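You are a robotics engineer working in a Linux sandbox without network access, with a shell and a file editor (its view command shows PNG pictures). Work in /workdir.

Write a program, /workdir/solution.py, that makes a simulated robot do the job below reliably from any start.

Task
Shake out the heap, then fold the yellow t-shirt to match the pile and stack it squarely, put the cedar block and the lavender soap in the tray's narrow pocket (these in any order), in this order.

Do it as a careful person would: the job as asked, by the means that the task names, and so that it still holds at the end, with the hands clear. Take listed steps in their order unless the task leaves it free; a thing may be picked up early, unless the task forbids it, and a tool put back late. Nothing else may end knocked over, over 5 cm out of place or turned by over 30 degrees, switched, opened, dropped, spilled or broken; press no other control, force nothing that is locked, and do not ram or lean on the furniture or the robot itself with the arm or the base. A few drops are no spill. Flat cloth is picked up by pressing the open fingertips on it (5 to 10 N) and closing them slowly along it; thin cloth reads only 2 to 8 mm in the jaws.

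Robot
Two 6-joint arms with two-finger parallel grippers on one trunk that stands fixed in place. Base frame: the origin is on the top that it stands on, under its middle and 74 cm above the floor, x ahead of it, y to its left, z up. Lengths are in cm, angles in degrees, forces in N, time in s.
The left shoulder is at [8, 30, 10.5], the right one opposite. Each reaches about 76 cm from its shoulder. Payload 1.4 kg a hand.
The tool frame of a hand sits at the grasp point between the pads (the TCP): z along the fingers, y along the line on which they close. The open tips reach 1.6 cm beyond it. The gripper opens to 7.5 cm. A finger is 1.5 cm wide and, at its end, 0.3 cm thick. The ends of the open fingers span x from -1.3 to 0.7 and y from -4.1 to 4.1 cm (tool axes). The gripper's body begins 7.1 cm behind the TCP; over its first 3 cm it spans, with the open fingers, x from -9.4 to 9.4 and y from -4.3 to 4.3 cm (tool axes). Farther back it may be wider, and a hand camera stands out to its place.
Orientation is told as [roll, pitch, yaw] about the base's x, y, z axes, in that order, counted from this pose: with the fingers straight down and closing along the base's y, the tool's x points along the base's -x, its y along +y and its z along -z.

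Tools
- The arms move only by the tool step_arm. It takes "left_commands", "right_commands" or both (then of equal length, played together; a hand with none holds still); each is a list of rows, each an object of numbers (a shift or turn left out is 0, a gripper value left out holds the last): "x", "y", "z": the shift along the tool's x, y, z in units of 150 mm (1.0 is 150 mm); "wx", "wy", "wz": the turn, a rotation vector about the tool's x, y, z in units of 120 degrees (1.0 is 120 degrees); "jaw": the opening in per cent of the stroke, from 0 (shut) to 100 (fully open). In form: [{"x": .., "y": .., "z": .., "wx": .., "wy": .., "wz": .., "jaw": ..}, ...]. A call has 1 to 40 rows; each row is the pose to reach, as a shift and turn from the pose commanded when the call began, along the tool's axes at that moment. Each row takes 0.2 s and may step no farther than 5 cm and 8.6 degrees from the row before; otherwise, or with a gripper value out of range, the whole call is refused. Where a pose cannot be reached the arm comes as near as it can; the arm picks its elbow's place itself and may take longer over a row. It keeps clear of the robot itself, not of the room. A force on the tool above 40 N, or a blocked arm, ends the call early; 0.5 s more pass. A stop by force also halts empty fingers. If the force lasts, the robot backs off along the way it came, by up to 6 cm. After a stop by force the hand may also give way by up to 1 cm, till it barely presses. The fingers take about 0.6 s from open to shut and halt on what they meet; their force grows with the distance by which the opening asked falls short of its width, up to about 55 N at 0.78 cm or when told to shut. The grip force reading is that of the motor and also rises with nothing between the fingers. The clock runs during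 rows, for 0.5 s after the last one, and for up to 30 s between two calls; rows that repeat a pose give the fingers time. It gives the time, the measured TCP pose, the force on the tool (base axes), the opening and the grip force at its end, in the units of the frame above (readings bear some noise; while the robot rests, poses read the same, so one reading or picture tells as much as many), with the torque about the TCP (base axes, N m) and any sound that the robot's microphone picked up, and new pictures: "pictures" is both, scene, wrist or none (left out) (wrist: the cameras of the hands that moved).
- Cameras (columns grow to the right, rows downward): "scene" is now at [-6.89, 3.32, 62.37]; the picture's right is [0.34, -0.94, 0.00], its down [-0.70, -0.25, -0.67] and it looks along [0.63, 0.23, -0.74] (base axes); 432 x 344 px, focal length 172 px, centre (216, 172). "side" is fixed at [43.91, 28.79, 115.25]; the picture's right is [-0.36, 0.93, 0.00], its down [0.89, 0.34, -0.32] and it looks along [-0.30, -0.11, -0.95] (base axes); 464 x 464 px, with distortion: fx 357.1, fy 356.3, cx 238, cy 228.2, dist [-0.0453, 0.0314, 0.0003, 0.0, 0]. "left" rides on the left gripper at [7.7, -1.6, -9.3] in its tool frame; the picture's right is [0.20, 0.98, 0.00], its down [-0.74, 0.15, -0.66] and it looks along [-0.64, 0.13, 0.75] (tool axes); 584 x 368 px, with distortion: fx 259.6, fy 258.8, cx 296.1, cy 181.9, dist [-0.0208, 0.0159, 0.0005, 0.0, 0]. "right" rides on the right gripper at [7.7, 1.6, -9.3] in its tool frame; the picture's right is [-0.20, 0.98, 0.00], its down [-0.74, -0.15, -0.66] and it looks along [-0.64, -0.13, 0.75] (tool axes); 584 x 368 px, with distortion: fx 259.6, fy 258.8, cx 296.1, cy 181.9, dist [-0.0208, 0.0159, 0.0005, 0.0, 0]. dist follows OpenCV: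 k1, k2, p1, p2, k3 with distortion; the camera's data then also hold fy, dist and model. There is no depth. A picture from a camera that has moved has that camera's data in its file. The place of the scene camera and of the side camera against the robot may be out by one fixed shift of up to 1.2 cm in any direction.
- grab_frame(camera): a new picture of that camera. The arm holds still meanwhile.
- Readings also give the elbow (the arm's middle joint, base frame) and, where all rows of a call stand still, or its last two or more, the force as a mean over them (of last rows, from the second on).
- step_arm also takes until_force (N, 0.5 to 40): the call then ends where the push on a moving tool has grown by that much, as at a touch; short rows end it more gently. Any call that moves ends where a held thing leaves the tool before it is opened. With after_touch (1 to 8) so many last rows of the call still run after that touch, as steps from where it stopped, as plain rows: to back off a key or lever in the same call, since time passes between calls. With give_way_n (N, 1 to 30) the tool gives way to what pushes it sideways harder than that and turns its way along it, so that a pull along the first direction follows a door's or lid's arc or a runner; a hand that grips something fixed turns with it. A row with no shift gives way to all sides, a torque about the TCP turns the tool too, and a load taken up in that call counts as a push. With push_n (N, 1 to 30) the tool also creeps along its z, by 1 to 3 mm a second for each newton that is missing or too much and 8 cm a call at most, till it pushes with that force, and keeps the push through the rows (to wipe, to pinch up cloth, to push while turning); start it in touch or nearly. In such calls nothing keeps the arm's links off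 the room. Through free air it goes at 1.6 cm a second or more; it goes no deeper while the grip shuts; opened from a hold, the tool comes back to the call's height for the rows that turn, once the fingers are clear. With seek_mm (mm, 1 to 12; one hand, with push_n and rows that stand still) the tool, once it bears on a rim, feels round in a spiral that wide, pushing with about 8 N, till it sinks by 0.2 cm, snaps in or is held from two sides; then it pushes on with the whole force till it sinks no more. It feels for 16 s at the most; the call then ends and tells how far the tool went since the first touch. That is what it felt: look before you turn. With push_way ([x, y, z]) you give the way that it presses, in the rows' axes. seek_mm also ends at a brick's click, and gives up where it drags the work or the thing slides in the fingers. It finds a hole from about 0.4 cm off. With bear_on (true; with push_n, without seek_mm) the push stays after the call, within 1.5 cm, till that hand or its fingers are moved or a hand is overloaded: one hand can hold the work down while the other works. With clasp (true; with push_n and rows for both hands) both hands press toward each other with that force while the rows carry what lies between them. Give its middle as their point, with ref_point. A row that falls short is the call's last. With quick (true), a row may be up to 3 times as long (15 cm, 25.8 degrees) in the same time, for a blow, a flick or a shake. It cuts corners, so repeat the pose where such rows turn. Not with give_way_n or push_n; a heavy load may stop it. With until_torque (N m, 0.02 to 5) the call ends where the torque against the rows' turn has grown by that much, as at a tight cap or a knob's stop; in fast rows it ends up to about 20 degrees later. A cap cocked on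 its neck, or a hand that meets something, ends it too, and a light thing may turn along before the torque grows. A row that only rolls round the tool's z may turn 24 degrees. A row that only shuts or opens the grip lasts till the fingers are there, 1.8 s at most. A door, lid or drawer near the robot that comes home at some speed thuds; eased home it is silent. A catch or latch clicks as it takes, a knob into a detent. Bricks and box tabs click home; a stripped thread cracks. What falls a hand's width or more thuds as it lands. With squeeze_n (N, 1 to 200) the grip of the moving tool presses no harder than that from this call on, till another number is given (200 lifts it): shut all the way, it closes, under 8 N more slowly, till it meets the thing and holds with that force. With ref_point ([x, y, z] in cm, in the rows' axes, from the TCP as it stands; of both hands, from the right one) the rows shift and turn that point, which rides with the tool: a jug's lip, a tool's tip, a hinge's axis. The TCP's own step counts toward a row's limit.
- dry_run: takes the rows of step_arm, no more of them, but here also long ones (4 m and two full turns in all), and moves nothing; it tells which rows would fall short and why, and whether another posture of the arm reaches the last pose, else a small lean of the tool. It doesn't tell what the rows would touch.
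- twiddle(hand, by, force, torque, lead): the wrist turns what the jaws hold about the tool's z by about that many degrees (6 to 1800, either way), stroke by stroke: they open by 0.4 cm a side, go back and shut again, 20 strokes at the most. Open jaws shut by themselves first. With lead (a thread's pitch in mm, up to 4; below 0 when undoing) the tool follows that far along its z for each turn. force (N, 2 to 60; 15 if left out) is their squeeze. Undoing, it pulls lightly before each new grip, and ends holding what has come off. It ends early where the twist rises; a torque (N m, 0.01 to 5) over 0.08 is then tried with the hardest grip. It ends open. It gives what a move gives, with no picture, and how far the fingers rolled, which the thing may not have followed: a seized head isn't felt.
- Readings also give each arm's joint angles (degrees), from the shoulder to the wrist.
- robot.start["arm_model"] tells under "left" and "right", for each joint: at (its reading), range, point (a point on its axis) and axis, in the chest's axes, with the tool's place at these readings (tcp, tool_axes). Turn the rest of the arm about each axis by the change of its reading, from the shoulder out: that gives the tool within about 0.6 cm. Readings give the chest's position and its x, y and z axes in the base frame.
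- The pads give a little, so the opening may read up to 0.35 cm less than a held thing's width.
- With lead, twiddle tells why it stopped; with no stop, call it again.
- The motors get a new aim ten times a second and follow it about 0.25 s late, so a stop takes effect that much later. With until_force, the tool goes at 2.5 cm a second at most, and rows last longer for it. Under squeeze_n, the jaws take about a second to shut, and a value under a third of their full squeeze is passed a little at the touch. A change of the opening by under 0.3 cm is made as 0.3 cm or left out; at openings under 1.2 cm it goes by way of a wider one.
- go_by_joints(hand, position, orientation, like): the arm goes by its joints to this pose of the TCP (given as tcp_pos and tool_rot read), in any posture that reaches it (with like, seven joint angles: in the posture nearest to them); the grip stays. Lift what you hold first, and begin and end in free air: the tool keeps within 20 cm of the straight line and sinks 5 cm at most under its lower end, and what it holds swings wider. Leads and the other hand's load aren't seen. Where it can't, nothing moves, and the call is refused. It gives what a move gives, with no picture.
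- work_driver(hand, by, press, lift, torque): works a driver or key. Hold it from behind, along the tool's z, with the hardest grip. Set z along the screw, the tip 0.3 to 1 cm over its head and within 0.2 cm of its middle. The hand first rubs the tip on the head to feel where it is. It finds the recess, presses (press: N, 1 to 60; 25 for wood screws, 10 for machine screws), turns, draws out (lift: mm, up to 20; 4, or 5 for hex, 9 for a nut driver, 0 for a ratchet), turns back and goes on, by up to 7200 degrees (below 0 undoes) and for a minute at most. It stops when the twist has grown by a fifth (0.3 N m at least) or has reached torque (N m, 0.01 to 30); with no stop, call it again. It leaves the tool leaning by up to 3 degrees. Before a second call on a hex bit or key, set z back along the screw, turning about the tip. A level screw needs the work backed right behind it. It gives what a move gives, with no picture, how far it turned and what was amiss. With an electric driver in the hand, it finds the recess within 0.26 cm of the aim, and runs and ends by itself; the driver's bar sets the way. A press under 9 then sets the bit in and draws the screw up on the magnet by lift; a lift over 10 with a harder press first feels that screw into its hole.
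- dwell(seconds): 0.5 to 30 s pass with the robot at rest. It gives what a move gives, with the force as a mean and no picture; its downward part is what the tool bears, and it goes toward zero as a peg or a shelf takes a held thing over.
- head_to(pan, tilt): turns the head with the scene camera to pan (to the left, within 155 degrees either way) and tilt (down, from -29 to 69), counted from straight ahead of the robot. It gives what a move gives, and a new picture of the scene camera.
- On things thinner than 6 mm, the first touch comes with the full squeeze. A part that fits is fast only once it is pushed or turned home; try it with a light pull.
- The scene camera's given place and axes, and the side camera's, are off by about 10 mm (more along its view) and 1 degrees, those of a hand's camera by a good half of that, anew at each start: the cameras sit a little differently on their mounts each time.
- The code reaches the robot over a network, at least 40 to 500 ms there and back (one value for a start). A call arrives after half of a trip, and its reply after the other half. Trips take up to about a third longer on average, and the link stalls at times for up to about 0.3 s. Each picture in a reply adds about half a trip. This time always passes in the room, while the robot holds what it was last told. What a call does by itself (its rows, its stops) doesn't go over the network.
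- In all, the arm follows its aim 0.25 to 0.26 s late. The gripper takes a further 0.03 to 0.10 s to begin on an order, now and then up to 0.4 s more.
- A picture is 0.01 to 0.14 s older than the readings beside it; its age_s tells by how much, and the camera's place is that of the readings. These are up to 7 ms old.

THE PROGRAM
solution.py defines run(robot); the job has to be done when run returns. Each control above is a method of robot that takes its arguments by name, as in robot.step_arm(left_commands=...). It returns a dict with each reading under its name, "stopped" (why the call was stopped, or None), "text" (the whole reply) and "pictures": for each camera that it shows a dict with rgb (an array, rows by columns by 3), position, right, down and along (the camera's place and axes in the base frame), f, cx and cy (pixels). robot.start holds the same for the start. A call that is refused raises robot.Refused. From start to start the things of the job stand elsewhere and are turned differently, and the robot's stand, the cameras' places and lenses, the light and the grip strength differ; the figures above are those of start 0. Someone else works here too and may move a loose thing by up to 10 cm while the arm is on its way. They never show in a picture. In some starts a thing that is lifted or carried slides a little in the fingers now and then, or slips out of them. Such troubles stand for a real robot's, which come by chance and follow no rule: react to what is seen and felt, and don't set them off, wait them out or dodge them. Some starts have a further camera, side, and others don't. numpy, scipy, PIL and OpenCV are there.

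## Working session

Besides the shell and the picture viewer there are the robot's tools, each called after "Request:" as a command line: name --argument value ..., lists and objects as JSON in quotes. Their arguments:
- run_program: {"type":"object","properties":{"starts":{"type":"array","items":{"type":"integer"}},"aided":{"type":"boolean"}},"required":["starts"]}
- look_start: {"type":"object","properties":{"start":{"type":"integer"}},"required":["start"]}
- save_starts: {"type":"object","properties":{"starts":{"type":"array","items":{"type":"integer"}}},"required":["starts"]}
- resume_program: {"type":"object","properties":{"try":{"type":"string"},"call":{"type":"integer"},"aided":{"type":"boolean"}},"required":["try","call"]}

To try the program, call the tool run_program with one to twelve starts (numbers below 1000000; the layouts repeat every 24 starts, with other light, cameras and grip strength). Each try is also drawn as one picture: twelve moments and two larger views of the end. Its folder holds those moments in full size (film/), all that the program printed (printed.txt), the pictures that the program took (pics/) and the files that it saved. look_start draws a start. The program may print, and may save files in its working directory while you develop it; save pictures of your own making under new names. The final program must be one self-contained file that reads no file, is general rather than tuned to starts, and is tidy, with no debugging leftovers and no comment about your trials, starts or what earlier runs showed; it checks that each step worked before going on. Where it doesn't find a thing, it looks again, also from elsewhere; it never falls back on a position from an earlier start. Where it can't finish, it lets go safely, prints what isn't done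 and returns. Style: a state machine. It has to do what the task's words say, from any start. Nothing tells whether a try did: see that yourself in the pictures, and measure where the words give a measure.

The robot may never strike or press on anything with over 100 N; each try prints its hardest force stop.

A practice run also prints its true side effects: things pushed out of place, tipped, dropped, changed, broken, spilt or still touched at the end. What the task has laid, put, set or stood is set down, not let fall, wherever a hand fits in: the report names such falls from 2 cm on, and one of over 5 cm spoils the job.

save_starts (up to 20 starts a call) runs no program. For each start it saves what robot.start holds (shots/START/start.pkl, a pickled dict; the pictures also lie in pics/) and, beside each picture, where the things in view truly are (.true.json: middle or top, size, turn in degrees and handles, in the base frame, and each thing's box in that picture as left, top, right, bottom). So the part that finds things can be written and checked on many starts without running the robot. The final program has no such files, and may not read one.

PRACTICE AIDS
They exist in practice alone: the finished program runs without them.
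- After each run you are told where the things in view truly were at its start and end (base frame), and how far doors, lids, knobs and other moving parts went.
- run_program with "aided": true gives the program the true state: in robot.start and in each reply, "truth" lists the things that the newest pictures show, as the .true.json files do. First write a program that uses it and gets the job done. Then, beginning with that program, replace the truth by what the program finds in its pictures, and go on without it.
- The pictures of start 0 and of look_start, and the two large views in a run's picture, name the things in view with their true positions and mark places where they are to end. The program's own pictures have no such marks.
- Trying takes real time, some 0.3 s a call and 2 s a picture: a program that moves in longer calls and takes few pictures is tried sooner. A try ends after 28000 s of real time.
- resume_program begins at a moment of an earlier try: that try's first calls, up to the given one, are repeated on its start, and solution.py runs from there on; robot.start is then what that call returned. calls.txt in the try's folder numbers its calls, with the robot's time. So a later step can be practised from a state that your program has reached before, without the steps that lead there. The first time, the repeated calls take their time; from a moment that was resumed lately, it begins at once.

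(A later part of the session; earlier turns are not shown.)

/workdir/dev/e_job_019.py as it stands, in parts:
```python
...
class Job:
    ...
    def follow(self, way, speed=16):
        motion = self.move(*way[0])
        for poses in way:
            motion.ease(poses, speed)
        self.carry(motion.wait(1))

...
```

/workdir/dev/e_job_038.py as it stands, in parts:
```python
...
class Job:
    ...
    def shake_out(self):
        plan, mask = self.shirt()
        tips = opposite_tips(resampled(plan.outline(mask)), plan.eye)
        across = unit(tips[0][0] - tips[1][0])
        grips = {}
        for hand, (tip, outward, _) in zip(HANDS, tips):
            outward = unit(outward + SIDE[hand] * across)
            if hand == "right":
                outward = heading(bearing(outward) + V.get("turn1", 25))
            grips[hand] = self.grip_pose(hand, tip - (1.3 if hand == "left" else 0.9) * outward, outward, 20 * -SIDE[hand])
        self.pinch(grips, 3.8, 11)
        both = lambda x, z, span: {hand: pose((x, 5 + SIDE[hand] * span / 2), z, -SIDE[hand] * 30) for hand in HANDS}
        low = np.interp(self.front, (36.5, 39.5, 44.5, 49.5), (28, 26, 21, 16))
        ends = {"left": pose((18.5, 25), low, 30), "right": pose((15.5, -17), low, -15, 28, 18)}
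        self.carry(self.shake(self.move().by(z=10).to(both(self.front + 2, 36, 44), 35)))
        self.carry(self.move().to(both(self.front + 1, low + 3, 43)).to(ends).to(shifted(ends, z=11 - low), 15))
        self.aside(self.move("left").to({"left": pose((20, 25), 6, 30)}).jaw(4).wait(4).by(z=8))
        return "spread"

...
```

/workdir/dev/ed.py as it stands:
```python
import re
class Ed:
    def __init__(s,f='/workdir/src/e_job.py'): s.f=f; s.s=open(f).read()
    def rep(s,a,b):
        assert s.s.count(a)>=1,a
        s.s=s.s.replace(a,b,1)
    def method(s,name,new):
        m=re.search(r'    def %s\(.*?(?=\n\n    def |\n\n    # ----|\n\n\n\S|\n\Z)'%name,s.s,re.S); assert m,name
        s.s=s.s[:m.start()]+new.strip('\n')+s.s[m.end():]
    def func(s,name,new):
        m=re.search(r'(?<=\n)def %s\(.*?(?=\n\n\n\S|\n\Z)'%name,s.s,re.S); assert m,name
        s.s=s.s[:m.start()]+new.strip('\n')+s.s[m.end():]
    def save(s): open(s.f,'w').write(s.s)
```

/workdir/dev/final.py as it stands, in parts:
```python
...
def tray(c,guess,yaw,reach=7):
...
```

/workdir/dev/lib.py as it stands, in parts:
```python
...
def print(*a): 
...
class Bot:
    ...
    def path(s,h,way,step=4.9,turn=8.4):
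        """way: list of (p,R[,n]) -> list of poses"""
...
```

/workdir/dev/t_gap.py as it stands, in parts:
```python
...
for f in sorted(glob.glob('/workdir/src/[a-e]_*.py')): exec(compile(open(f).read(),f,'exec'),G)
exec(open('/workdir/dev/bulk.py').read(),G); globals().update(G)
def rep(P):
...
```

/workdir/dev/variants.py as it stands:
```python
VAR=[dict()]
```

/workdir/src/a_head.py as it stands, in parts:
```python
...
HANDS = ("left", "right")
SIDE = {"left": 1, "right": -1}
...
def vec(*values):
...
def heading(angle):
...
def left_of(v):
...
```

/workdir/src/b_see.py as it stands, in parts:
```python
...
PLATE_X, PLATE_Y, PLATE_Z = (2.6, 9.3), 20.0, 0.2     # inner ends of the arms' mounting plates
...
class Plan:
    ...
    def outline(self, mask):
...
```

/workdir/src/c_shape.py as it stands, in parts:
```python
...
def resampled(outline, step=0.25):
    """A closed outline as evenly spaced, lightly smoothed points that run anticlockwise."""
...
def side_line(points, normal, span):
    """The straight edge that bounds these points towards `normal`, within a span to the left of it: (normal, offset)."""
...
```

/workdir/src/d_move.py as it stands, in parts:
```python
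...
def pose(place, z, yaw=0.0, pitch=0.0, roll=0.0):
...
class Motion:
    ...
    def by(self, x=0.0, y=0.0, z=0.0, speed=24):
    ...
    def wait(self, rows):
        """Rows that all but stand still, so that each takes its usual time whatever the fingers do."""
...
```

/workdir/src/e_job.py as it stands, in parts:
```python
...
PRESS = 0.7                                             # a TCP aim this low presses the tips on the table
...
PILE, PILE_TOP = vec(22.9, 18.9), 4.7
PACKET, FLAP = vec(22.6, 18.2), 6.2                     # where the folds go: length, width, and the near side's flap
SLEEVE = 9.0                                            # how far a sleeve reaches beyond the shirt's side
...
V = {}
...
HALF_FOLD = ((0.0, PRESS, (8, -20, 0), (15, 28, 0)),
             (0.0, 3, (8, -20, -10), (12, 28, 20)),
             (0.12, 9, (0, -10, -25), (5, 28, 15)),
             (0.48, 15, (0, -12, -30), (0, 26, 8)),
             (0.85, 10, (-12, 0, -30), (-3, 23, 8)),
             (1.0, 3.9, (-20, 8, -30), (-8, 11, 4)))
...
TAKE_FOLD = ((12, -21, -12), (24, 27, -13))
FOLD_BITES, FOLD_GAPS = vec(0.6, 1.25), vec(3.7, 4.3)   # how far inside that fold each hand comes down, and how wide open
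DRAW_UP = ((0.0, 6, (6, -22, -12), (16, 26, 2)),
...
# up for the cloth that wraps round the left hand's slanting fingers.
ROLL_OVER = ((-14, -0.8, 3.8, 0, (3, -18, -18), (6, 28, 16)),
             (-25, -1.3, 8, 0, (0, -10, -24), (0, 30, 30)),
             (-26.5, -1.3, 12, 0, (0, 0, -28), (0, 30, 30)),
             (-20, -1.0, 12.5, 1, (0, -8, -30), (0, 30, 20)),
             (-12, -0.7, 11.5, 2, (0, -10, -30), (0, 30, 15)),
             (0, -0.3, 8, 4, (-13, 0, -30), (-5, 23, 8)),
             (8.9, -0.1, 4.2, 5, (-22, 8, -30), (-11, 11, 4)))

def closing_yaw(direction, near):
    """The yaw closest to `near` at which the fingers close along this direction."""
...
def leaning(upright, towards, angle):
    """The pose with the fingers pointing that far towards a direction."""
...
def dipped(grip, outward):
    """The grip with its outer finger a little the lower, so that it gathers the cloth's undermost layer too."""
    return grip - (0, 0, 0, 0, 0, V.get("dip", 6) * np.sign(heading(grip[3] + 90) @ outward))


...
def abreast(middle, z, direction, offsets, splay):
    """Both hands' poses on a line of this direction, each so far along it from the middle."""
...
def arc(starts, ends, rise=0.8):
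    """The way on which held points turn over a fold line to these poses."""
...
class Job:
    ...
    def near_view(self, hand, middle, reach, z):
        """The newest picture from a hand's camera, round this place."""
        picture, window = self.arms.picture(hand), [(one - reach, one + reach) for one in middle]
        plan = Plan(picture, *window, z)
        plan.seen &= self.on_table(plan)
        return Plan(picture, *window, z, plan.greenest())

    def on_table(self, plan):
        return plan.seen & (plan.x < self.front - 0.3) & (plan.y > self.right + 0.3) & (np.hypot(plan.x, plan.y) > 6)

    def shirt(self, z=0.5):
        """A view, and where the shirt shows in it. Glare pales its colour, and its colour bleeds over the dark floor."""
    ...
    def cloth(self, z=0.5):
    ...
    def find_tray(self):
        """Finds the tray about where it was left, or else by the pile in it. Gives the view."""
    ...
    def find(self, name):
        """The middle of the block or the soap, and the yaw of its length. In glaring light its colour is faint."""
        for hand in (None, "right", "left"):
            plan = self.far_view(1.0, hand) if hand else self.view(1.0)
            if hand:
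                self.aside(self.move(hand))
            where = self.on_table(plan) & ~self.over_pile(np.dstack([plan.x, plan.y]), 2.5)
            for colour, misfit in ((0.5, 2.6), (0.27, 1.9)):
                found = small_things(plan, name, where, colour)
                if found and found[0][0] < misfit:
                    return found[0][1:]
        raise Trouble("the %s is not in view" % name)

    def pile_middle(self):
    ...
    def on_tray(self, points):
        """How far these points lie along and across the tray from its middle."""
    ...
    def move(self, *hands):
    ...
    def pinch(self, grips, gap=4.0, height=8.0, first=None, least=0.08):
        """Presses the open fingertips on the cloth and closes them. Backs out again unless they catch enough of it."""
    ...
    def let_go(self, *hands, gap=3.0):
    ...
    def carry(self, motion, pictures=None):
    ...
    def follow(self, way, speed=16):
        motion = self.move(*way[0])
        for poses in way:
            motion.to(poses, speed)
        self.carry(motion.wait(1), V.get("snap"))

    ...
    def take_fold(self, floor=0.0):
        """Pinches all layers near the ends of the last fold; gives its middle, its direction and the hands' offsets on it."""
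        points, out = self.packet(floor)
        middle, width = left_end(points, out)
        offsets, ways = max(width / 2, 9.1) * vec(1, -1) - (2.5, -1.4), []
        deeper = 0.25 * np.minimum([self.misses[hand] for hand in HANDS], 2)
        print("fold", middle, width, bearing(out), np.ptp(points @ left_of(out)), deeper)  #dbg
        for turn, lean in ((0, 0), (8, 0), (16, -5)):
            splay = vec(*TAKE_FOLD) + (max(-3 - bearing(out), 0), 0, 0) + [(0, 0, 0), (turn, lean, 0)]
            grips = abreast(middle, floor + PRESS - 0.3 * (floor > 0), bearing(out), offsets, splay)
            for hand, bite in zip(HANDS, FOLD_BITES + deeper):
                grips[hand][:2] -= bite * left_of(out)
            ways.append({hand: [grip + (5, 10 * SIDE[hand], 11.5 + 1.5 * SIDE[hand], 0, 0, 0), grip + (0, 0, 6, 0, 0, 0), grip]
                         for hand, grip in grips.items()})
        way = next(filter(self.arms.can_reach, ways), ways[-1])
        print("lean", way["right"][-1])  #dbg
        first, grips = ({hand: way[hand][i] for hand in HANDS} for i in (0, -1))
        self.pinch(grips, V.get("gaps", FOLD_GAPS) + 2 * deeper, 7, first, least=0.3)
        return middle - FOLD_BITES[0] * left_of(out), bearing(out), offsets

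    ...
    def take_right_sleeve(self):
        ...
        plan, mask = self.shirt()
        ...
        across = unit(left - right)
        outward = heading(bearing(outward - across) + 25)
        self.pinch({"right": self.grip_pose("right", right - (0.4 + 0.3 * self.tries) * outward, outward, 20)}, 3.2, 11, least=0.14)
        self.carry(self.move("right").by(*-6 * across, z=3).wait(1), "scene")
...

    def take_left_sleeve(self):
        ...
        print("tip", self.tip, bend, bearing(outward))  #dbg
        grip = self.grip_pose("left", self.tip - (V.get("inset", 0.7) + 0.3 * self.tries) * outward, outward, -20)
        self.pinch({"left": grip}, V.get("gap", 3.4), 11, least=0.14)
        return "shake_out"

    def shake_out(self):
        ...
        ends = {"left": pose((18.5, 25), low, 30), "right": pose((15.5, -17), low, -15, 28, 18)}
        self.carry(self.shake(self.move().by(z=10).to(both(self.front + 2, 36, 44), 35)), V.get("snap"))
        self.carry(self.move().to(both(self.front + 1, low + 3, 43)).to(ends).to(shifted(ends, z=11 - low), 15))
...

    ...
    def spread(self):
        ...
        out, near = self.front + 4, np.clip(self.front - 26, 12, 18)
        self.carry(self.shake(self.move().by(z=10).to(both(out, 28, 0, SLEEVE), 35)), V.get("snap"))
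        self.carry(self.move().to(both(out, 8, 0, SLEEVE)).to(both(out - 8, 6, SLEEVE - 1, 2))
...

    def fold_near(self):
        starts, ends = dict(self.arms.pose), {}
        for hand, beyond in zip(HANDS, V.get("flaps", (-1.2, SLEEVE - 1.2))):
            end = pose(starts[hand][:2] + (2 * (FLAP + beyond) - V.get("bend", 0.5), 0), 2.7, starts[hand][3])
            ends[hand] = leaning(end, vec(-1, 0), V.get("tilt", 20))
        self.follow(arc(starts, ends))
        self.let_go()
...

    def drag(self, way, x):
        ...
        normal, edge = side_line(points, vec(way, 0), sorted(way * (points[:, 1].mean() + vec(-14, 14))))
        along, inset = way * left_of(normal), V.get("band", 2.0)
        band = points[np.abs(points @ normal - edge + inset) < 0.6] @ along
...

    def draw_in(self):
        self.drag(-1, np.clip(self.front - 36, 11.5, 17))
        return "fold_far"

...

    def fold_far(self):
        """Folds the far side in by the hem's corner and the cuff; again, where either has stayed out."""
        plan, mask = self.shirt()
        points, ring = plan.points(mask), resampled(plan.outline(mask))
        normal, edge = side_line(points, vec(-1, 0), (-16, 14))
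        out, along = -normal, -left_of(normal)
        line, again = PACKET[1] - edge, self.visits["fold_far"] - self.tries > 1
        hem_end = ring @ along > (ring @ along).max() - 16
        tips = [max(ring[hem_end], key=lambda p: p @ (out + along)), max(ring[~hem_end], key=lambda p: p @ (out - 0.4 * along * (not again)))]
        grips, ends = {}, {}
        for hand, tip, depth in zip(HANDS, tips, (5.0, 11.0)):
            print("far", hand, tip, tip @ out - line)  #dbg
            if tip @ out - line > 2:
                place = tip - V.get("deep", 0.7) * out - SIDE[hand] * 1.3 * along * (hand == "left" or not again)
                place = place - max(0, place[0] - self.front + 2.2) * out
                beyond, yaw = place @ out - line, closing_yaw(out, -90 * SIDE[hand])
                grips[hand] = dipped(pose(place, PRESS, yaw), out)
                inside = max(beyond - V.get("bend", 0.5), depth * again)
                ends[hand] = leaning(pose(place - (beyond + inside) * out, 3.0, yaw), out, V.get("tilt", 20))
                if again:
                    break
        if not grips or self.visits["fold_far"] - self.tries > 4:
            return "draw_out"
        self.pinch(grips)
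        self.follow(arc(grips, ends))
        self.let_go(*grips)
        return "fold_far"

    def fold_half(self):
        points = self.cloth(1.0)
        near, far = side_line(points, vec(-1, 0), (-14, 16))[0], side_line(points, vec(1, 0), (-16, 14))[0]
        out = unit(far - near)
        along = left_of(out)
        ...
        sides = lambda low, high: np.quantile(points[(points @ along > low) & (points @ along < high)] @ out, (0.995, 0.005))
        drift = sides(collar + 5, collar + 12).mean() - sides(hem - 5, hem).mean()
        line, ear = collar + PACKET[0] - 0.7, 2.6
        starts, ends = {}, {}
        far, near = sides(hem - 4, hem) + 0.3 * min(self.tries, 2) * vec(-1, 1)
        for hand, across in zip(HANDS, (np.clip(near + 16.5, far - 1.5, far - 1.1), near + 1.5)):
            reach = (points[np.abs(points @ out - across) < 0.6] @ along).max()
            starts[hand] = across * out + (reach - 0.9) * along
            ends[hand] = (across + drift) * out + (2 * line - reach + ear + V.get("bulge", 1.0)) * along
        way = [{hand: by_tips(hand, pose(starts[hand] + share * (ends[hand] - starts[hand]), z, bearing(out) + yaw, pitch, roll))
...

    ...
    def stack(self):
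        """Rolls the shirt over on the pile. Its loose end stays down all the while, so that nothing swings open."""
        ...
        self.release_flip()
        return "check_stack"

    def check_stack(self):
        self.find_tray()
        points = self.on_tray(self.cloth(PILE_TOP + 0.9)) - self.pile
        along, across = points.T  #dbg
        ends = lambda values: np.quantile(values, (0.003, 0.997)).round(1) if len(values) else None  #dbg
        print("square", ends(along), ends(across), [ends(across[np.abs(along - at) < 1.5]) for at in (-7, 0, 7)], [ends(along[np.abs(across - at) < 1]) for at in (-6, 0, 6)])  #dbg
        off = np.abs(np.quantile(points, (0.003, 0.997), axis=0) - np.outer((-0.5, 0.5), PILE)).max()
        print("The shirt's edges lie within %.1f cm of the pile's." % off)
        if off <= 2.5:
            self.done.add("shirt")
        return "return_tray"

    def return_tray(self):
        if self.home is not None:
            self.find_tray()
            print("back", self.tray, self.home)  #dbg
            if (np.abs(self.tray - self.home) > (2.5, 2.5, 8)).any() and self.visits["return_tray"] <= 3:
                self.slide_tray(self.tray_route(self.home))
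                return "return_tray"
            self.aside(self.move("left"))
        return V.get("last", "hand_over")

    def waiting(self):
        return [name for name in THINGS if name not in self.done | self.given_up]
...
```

```bash
cd /workdir/dev; python3 - <<'E'
from ed import Ed
e=Ed('/workdir/src/e_job.py')
e.method('on_table','''    def on_table(self, plan):
        robot = (np.hypot(plan.x, plan.y) < 6) | (plan.x < PLATE_X[1] + 0.6) & (np.abs(np.abs(plan.y) - 30) < 30.6 - PLATE_Y)
        return plan.seen & (plan.x < self.front - 0.3) & (plan.y > self.right + 0.3) & ~robot
''')
e.rep("((0.5, 2.6), (0.27, 1.9))","((0.5, 2.6), (0.27, 1.35))")
e.rep("3.2, 11, least=0.14)","3.2, 11, least=0.17)")
e.rep('''self.pinch({"left": grip}, V.get("gap", 3.4), 11, least=0.14)''','''self.pinch({"left": grip}, 3.4, 11, least=0.17)''')
e.rep('''V.get("inset", 0.7)''','0.7')
e.rep('''V.get("dip", 6)''','6')
e.rep('''V.get("band", 2.0)''','2.0')
e.rep('''V.get("bulge", 1.0)''','1.0')
e.rep('''V.get("gaps", FOLD_GAPS)''','FOLD_GAPS')
e.rep('''self.carry(motion.wait(1), V.get("snap"))''','self.carry(motion.wait(1))')
e.rep('''36, 44), 35)), V.get("snap"))''','36, 44), 35)))')
e.rep('''SLEEVE), 35)), V.get("snap"))''','SLEEVE), 35)))')
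e.rep('''        starts, ends = dict(self.arms.pose), {}
        for hand, beyond in zip(HANDS, V.get("flaps", (-1.2, SLEEVE - 1.2))):
            end = pose(starts[hand][:2] + (2 * (FLAP + beyond) - V.get("bend", 0.5), 0), 2.7, starts[hand][3])
            ends[hand] = leaning(end, vec(-1, 0), V.get("tilt", 20))
''','''        """Lays the held side over. Where much of the shirt hangs off the table, the flap comes out wider by itself."""
        starts, ends = dict(self.arms.pose), {}
        for hand, flap in zip(HANDS, vec(FLAP, FLAP + SLEEVE) + np.interp(self.front, (37, 47), (0, 1)) * vec(0.3, 0.8) + (0, 0.2)):
            ends[hand] = leaning(pose(starts[hand][:2] + (2 * flap, 0), 2.7, starts[hand][3]), vec(-1, 0), 20)
''')
e.rep('''PACKET, FLAP = vec(22.6, 18.2), 6.2                     # where the folds go: length, width, and the near side's flap''',
'''PACKET, FLAP = vec(22.6, 18.1), 4.15                    # where the folds go: length, width, and the near side's flap''')
e.method('fold_far','''    def fold_far(self):
        """Folds the far side in by the hem's corner and the cuff; again, where either has stayed out.

        The hem's end is made the narrower, to stay hidden later. A cuff that hangs off the table takes two goes.
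        """
        plan, mask = self.shirt()
        points, ring = plan.points(mask), resampled(plan.outline(mask))
        normal, edge = side_line(points, vec(-1, 0), (-16, 14))
        out, along = -normal, -left_of(normal)
        line, again = PACKET[1] - edge, self.visits["fold_far"] - self.tries > 1
        hem_end = ring @ along > (ring @ along).max() - 16
        tips = [max(ring[hem_end], key=lambda p: p @ (out + along)), max(ring[~hem_end], key=lambda p: p @ (out - 0.4 * along * (not again)))]
        hanging = tips[1][0] > self.front - 1 and tips[1] @ out - line < SLEEVE + 0.5
        grips, ends = {}, {}
        for hand, tip, more, depth in zip(HANDS, tips, (0.8, -0.5 - 1.2 * hanging), (5.0, 11.5)):
            print("far", hand, tip, tip @ out - line)  #dbg
            if tip @ out - line > (2 if again else 0.5):
                place = tip - 0.7 * out - SIDE[hand] * 1.3 * along * (hand == "left" or not again)
                place = place - max(0, place[0] - self.front + 2.2) * out
                beyond, yaw = place @ out - line, closing_yaw(out, -90 * SIDE[hand])
                grips[hand] = dipped(pose(place, PRESS, yaw), out)
                inside = max(beyond + more, depth if again else 2.5)
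                ends[hand] = leaning(pose(place - (beyond + inside) * out, 3.0, yaw), out, 20)
                if again:
                    break
        if not grips or self.visits["fold_far"] - self.tries > 4:
            return "draw_out"
        self.pinch(grips)
        self.follow(arc(grips, ends))
        self.let_go(*grips)
        return "fold_far"
''')
e.rep('''        for hand, across in zip(HANDS, (np.clip(near + 16.5, far - 1.5, far - 1.1), near + 1.5)):
''','''        for hand, across in zip(HANDS, (np.clip(near + 16.5, far - 1.5, far - 1.1), np.clip(far - 15.3, near + 1.1, near + 1.5))):
''')
e.rep('''sides(hem - 5, hem).mean()
''','''sides(hem - 5, hem).mean() + 0.3
''')
e.rep('''ROLL_OVER = ((-14, -0.8, 3.8, 0, (3, -18, -18), (6, 28, 16)),
             (-25, -1.3, 8, 0, (0, -10, -24), (0, 30, 30)),
             (-26.5, -1.3, 12, 0, (0, 0, -28), (0, 30, 30)),
             (-20, -1.0, 12.5, 1, (0, -8, -30), (0, 30, 20)),
             (-12, -0.7, 11.5, 2, (0, -10, -30), (0, 30, 15)),
             (0, -0.3, 8, 4, (-13, 0, -30), (-5, 23, 8)),
             (8.9, -0.1, 4.2, 5, (-22, 8, -30), (-11, 11, 4)))''','''ROLL_OVER = ((-14, -0.5, 3.8, 0, (3, -18, -18), (6, 28, 16)),
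             (-25, -0.9, 8, 0, (0, -10, -24), (0, 30, 30)),
             (-26.5, -0.9, 12, 0, (0, 0, -28), (0, 30, 30)),
             (-20, -0.7, 12.5, 1, (0, -8, -30), (0, 30, 20)),
             (-12, -0.5, 11.5, 2, (0, -10, -30), (0, 30, 15)),
             (0, -0.2, 8, 3, (-12, 0, -30), (-4, 23, 8)),
             (8.7, 0, 4.2, 4, (-21, 8, -30), (-10, 11, 4)))''')
e.method('check_stack','''    def check_stack(self):
        """Measures the stack. If the collar's end lies off to one side, draws it across by the other side's edge."""
        self.find_tray()
        points = self.on_tray(self.cloth(PILE_TOP + 0.9)) - self.pile
        sides = lambda at: np.quantile(points[np.abs(points[:, 0] - at) < 2, 1], (0.005, 0.995))
        along, across = points.T  #dbg
        ends = lambda values: np.quantile(values, (0.003, 0.997)).round(1) if len(values) else None  #dbg
        print("square", ends(along), ends(across), [ends(across[np.abs(along - at) < 1.5]) for at in (-7, 0, 7)], [ends(along[np.abs(across - at) < 1]) for at in (-6, 0, 6)])  #dbg
        off = np.abs(np.quantile(points, (0.003, 0.997), axis=0) - np.outer((-0.5, 0.5), PILE)).max()
        skew = sides(-4.5).mean() + 0.2 if off < 6 else 0
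        print("skew", skew)  #dbg
        if abs(skew) > V.get("skew", 1.0) and self.visits["check_stack"] <= V.get("nudges", 2):
            along, out = heading(self.tray[2]), -np.sign(skew) * heading(self.tray[2] + 90)
            place = self.pile_middle() - 4.5 * along + (abs(sides(-4.5)[int(skew < 0)]) - 1.1) * out
            self.pinch({"left": dipped(pose(place, PILE_TOP + PRESS - 0.3, closing_yaw(out, -75)), out)}, 4.0, 6)
            self.carry(self.move("left").by(z=2).by(*abs(skew) * out, speed=5).wait(1))
            self.let_go("left")
            return "check_stack"
        print("The shirt's edges lie within %.1f cm of the pile's." % off)
        if off <= 2.5:
            self.done.add("shirt")
        return "return_tray"
''')
e.save()
E
grep -n "V\.get\|\bV\b" ../src/*.py; cat wrap.py; cat > /tmp/t2.py <<'E'
import sys; sys.path.insert(0,'/workdir/dev')
from t_gap import *
for span in (15,14.2,13.5):
    print(span,[rep(abreast(vec(19.5+span/2,15-35*share),max(z,1.5),0,(span/2,-span/2),a))[:24] for share,z,*a in HALF_FOLD])
E
python3 /tmp/t2.py
```

```text
../src/e_job.py:21:V = {}
../src/e_job.py:415:        return V.get("state", "clear_area")
../src/e_job.py:635:        if abs(skew) > V.get("skew", 1.0) and self.visits["check_stack"] <= V.get("nudges", 2):
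../src/e_job.py:655:        return V.get("last", "hand_over")
"""Development harness: logs calls and truth, takes side pictures."""
import glob,os,time,traceback,builtins,numpy as np
def log(*a):
    with open('log.txt','a') as f: builtins.print(*a,file=f)
def number(): return int(os.getcwd().split('start')[-1].split('_')[0])
class Logged:
    def __init__(s,r,side=True): s.r=r;s.start=r.start;s.Refused=r.Refused;s.n=0;s.t0=time.time();s.side=side;s.truth={};s.take(r.start);s.job=None
    def take(s,r):
        for t in r.get('truth') or []:
            if t['name']!='folded t-shirt' or t['centre'][2]>2.5: s.truth[t['name']]=t
    def __getattr__(s,name):
        def f(**k):
            r=getattr(s.r,name)(**k); s.n+=1; s.take(r)
            import sys; fr=sys._getframe(1); names=[]
            while fr:
                if isinstance(fr.f_locals.get('self'),s.Job) and not fr.f_code.co_name.startswith('<'): names.append(fr.f_code.co_name)
                fr=fr.f_back
            if name=='dry_run':
                pass
                if 'fall short' in r['text']: log('   dry',' / '.join(l[:110] for l in r['text'].replace('hand would fall short','').replace('the arm would meet','').split('\n') if 'row' in l))
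                return r
            line=f"[{s.n}] {name[:4]} {'/'.join(names[::-1])} t={r.get('time_s')} real={time.time()-s.t0:.0f}"+(' STOP:'+str(r['stopped']) if r.get('stopped') else '')
            for h in('left','right'):
                if k.get(h+'_commands') or k.get('hand')==h:
                    line+=f" | {h[0]} {np.round(r[h+'_tcp_pos'],1).tolist()} {np.round(r[h+'_tool_rot']).astype(int).tolist()} F{np.round(r[h+'_contact_force']).astype(int).tolist()} o{r[h+'_opening']} g{r[h+'_finger_force']:.0f}"
            if name!='grab_frame': log(line.replace(', ',','))
            for l in r.get('text','').split('\n'):
                if l and (not l.startswith(('taken','time_s','left','right','chest','head','stop')) or ' hand ' in l): log('   >',l[:260])
            if s.side and 'scene' in r['pictures'] and s.n>4 and names[-1] not in('survey','clear_area'):
                r2=s.r.grab_frame(camera='side'); s.n+=1; s.take(r2)
                t=s.truth.get('yellow t-shirt')
                if t: log('   shirt',str([t.get('own_corners'),'neck',t.get('neck'),'open',t.get('lies_open'),'top',t.get('top_z')]).replace(' ',''))
            return r
        return f
def load(robot,**k):
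    G={}
    for f in sorted(glob.glob('/workdir/src/[a-z]_*.py')): exec(compile(open(f).read(),f,'exec'),G)
    G['print']=log
    if type(robot).__name__=='M2': robot.patch(G)
    R=Logged(robot,**k); R.Job=G['Job']; return G,R
def safe(f):
    def g(robot):
        try: f(robot)
        except Exception as e: log(traceback.format_exc()); builtins.print('EXC',repr(e)[:200])
    return g
15 ['gap -0.9 own [13.4, 7.1]', 'gap 4.3 own [13.2, 5.6] ', 'gap 4.6 own [13.4, 6.9] ', 'gap 4.7 own [15.8, 7.7] ', 'gap 5.0 own [18.7, 6.7] ', 'gap 4.3 own [19.7, 2.8] ']
14.2 ['gap -0.8 own [13.4, 7.1]', 'gap 3.6 own [13.1, 5.6] ', 'gap 4.1 own [13.4, 6.9] ', 'gap 4.1 own [16.0, 7.7] ', 'gap 4.4 own [19.1, 6.7] ', 'gap 3.7 own [19.5, 2.8] ']
13.5 ['gap -0.7 own [13.4, 7.1]', 'gap 3.0 own [13.1, 5.6] ', 'gap 3.7 own [13.3, 6.9] ', 'gap 3.7 own [16.2, 7.7] ', 'gap 3.9 own [19.5, 6.7] ', 'gap 3.4 own [19.6, 2.8] ']
```

```bash
cd /workdir/dev; python3 - <<'E'
from ed import Ed
e=Ed('/workdir/src/e_job.py')
e.rep('''        """Lays the held side over. Where much of the shirt hangs off the table, the flap comes out wider by itself."""
        starts, ends = dict(self.arms.pose), {}
        for hand, flap in zip(HANDS, vec(FLAP, FLAP + SLEEVE) + np.interp(self.front, (37, 47), (0, 1)) * vec(0.3, 0.8) + (0, 0.2)):
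            ends[hand] = leaning(pose(starts[hand][:2] + (2 * flap, 0), 2.7, starts[hand][3]), vec(-1, 0), 20)
''','''        """Lays the held side over. Where much of the shirt hangs off the table, the flap comes out wider by itself."""
        starts, ends = dict(self.arms.pose), {}
        for hand, (x, y, _, yaw, _, _) in starts.items():
            flap = np.interp(self.front, (37, 47), FLAPS[hand])
            ends[hand] = leaning(pose((x + 2 * flap, y), 2.7, yaw), vec(-1, 0), 20)
''')
e.rep('''PACKET, FLAP = vec(22.6, 18.1), 4.15                    # where the folds go: length, width, and the near side's flap''',
'''PACKET = vec(22.6, 18.1)                                # the folded shirt's length and width
FLAPS = {"left": (4.15, 4.45), "right": (13.35, 14.15)}  # from each hand to the first fold, on a narrow and a deep table''')
e.save()
s=open('wrap.py').read()
s=s.replace("            r=getattr(s.r,name)(**k); s.n+=1","            assert time.time()-s.t0<3600,'dev time limit'\n            r=getattr(s.r,name)(**k); s.n+=1")
open('wrap.py','w').write(s)
E
echo "VAR=[dict(skew=0.45,nudges=1)]" > variants.py; python3 build.py dev; cd ..; sed -i 's/if off < 6 else 0/if off < 9 else 0/' solution.py; FRONT=36.9 python3 dev/mock2.py 0 2>&1 | tail -5; grep -E "fold_near|far |skew|check_stack|Trouble|Not|edges|gap|Trace|: " /tmp/mock_start0/log.txt | cut -c1-170; cd dev; python3 build.py dev; python3 t_lax2.py | cut -c1-200
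```

```text
mock time 317.7
{'skew': 0.45, 'nudges': 1}
   gap 44.4 row 10 own -0.9 row 8 of 16
   gap 44.4 row 0 own 0.1 row 0 of 11
[48] step fold_near/follow/carry t=93.7 real=2 | l [20.2,19.0,2.6] [-4,20,-10] F[1,0,0] o0.5 g50 | r [29.7,-11.5,2.7] [8,18,25] F[0,1,0] o0.5 g50
[49] step fold_near/let_go/aside t=97.0 real=2 | l [24.0,42.0,14.9] [0,0,0] F[1,0,0] o3.0 g50 | r [24.0,-42.0,14.9] [0,0,0] F[0,1,0] o3.0 g50
drag {'left': array([22.98251606, 22.46323638,  0.7       ,  0.14728247,  0.        ,
       -6.        ]), 'right': array([ 23.08315318, -16.68649625,   0.7       ,   0.14728247,
         0.        ,   6.        ])} {'left': array([13.5, 14.7,  2.6,  0. ,  0. ,  0. ]), 'right': array([ 13.5       , -24.44986202,   2.6       ,   0.        ,
   gap 23.6 row 5 own -1.3 row 5 of 7
   gap 23.5 row 7 own -1.3 row 1 of 13
far left [36.46766187 16.40329771] 7.218821704138442
far right [ 38.13072604 -20.75388996] 8.436239649310615
far left [30.39536737 16.21066064] 1.144653944832001
far right [30.74819003 -4.64353334] 1.247402727214471
drag {'left': array([28.40041381, 15.21952439,  0.7       ,  0.72359613,  0.        ,
       -6.        ]), 'right': array([ 28.88539815, -23.18045782,   0.7       ,   0.72359613,
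         0.        ,   6.        ])} {'left': array([33.1, 14.7,  2.6,  0. ,  0. ,  0. ]), 'right': array([ 33.1       , -23.70304475,   2.6       ,   0.        ,
half -25.391945716075508 16.375678531767594 0.12371055270087367 {'left': array([32.99464395, 15.61752331]), 'right': array([16.99061715, 15.61749914])} {'left': array([ 3
skew -3.748684665307265
[100] step check_stack/pinch t=217.6 real=4 | l [31.8,-4.2,5.2] [-6,0,-94] F[1,0,0] o0.5 g50
[101] step check_stack/carry t=219.5 real=4 | l [35.5,-4.4,7.3] [-2,-5,-94] F[1,0,0] o0.5 g50
[102] step check_stack/let_go/aside t=223.0 real=4 | l [24.0,42.0,14.9] [0,0,0] F[1,0,0] o3.0 g50
skew -3.748684665307265
The shirt's edges lie within 7.0 cm of the pile's.
Not done: the shirt is not in its place.
041_338 | soap [(0.7, [13.7, -18.6], 64)] LAX [(0.3, [13.7, -18.6], 64), (2.1, [12.0, -34.2], 120)]
041_345 | soap [(0.8, [27.1, -13.1], 84)] LAX [(0.5, [27.1, -13.2], 86), (2.4, [12.2, -34.3], 130)]
041_358 | soap [(0.7, [23.7, -17.4], 78)] LAX [(0.4, [23.7, -17.4], 80), (2.4, [12.0, -34.3], 118)]
041_363 | soap [(1.0, [28.6, -15.6], 100)] LAX [(0.4, [28.7, -15.6], 102), (2.0, [13.8, 36.9], 56), (2.6, [11.5, -33.4], 26)]
041_379 | soap [(0.9, [14.7, -17.6], 82)] LAX [(0.4, [14.7, -17.7], 84), (2.2, [12.0, -34.4], 122)]
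044_386 | soap [(1.5, [13.5, -18.6], 64)] LAX [(0.5, [13.6, -18.6], 64), (2.0, [12.0, -34.4], 120)]
044_388 | soap [(1.1, [24.0, -23.9], 100)] LAX [(0.5, [24.1, -23.9], 102), (2.7, [12.0, -38.4], 170)]
044_401 | soap [(0.9, [29.5, -15.0], 108)] LAX [(0.6, [29.4, -15.0], 110), (3.1, [12.3, -34.6], 156)]
044_427 | soap [(0.8, [14.9, -17.7], 82)] LAX [(0.3, [14.9, -17.7], 84), (2.3, [12.1, -34.1], 116)]
046_432 | soap [(0.7, [29.0, -13.6], 62)] LAX [(0.4, [29.0, -13.6], 60), (2.7, [11.6, -33.6], 12)]
046_434 | soap [(0.7, [13.6, -18.6], 64)] LAX [(0.4, [13.6, -18.6], 64), (1.8, [12.2, -34.3], 130)]
046_441 | soap [(1.1, [27.1, -13.2], 82)] LAX [(0.3, [27.1, -13.2], 84), (2.2, [11.4, -33.2], 34)]
046_475 | soap [(1.0, [14.8, -17.7], 84)] LAX [(0.4, [14.8, -17.7], 86), (2.5, [12.0, -34.3], 122)]
048_482 | soap [(0.8, [13.6, -18.6], 66)] LAX [(0.4, [13.6, -18.6], 68), (3.0, [11.3, -33.2], 18)]
048_497 | soap [(1.1, [29.5, -15.1], 108)] LAX [(0.6, [29.5, -15.1], 110), (2.1, [11.5, -33.2], 14)]
048_506 | soap [(0.7, [13.6, -18.6], 62)] LAX [(0.4, [13.6, -18.6], 64), (2.1, [12.1, -34.2], 116)]
048_513 | soap [(1.5, [27.0, -13.1], 84)] LAX [(0.3, [27.1, -13.2], 86), (1.8, [13.8, 36.8], 54)]
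048_520 | soap [(1.1, [22.6, -23.3], 102)] LAX [(0.5, [22.7, -23.3], 104), (3.0, [12.8, -37.9], 110)]
048_523 | soap [(0.8, [14.7, -17.6], 82)] LAX [(0.4, [14.7, -17.7], 86), (2.3, [12.0, -34.2], 124)]
050_506 | soap [(0.7, [13.6, -18.6], 64)] LAX [(0.4, [13.6, -18.6], 66), (2.1, [12.1, -34.2], 126)]
050_513 | soap [(1.6, [26.9, -13.2], 88)] LAX [(0.3, [27.1, -13.2], 86), (2.5, [13.9, 36.8], 54)]
050_523 | soap [(0.9, [14.7, -17.7], 84)] LAX [(0.5, [14.7, -17.7], 86), (2.1, [12.0, -34.3], 122)]
050_528 | soap [(1.0, [28.9, -13.6], 62)] LAX [(0.5, [29.0, -13.7], 58), (2.3, [12.0, -34.2], 118)]
050_530 | soap [(0.8, [13.7, -18.6], 62)] LAX [(0.5, [13.7, -18.7], 62), (2.3, [12.0, -34.4], 124)]
050_531 | soap [(1.2, [28.6, -15.5], 100)] LAX [(0.5, [28.6, -15.6], 102), (2.8, [11.4, -33.4], 20)]
050_547 | soap [] LAX [(0.8, [14.7, -17.7], 84), (2.2, [12.0, -34.3], 122)]
[0.40943511 0.59465974 0.79780916]
[(0.9, [11.3, -17.7], 82), (2.3, [12.9, -33.9], 132)]
```

```bash
cd /workdir; cp solution.py dev/sol_051.py
```

```text
(no output)
```

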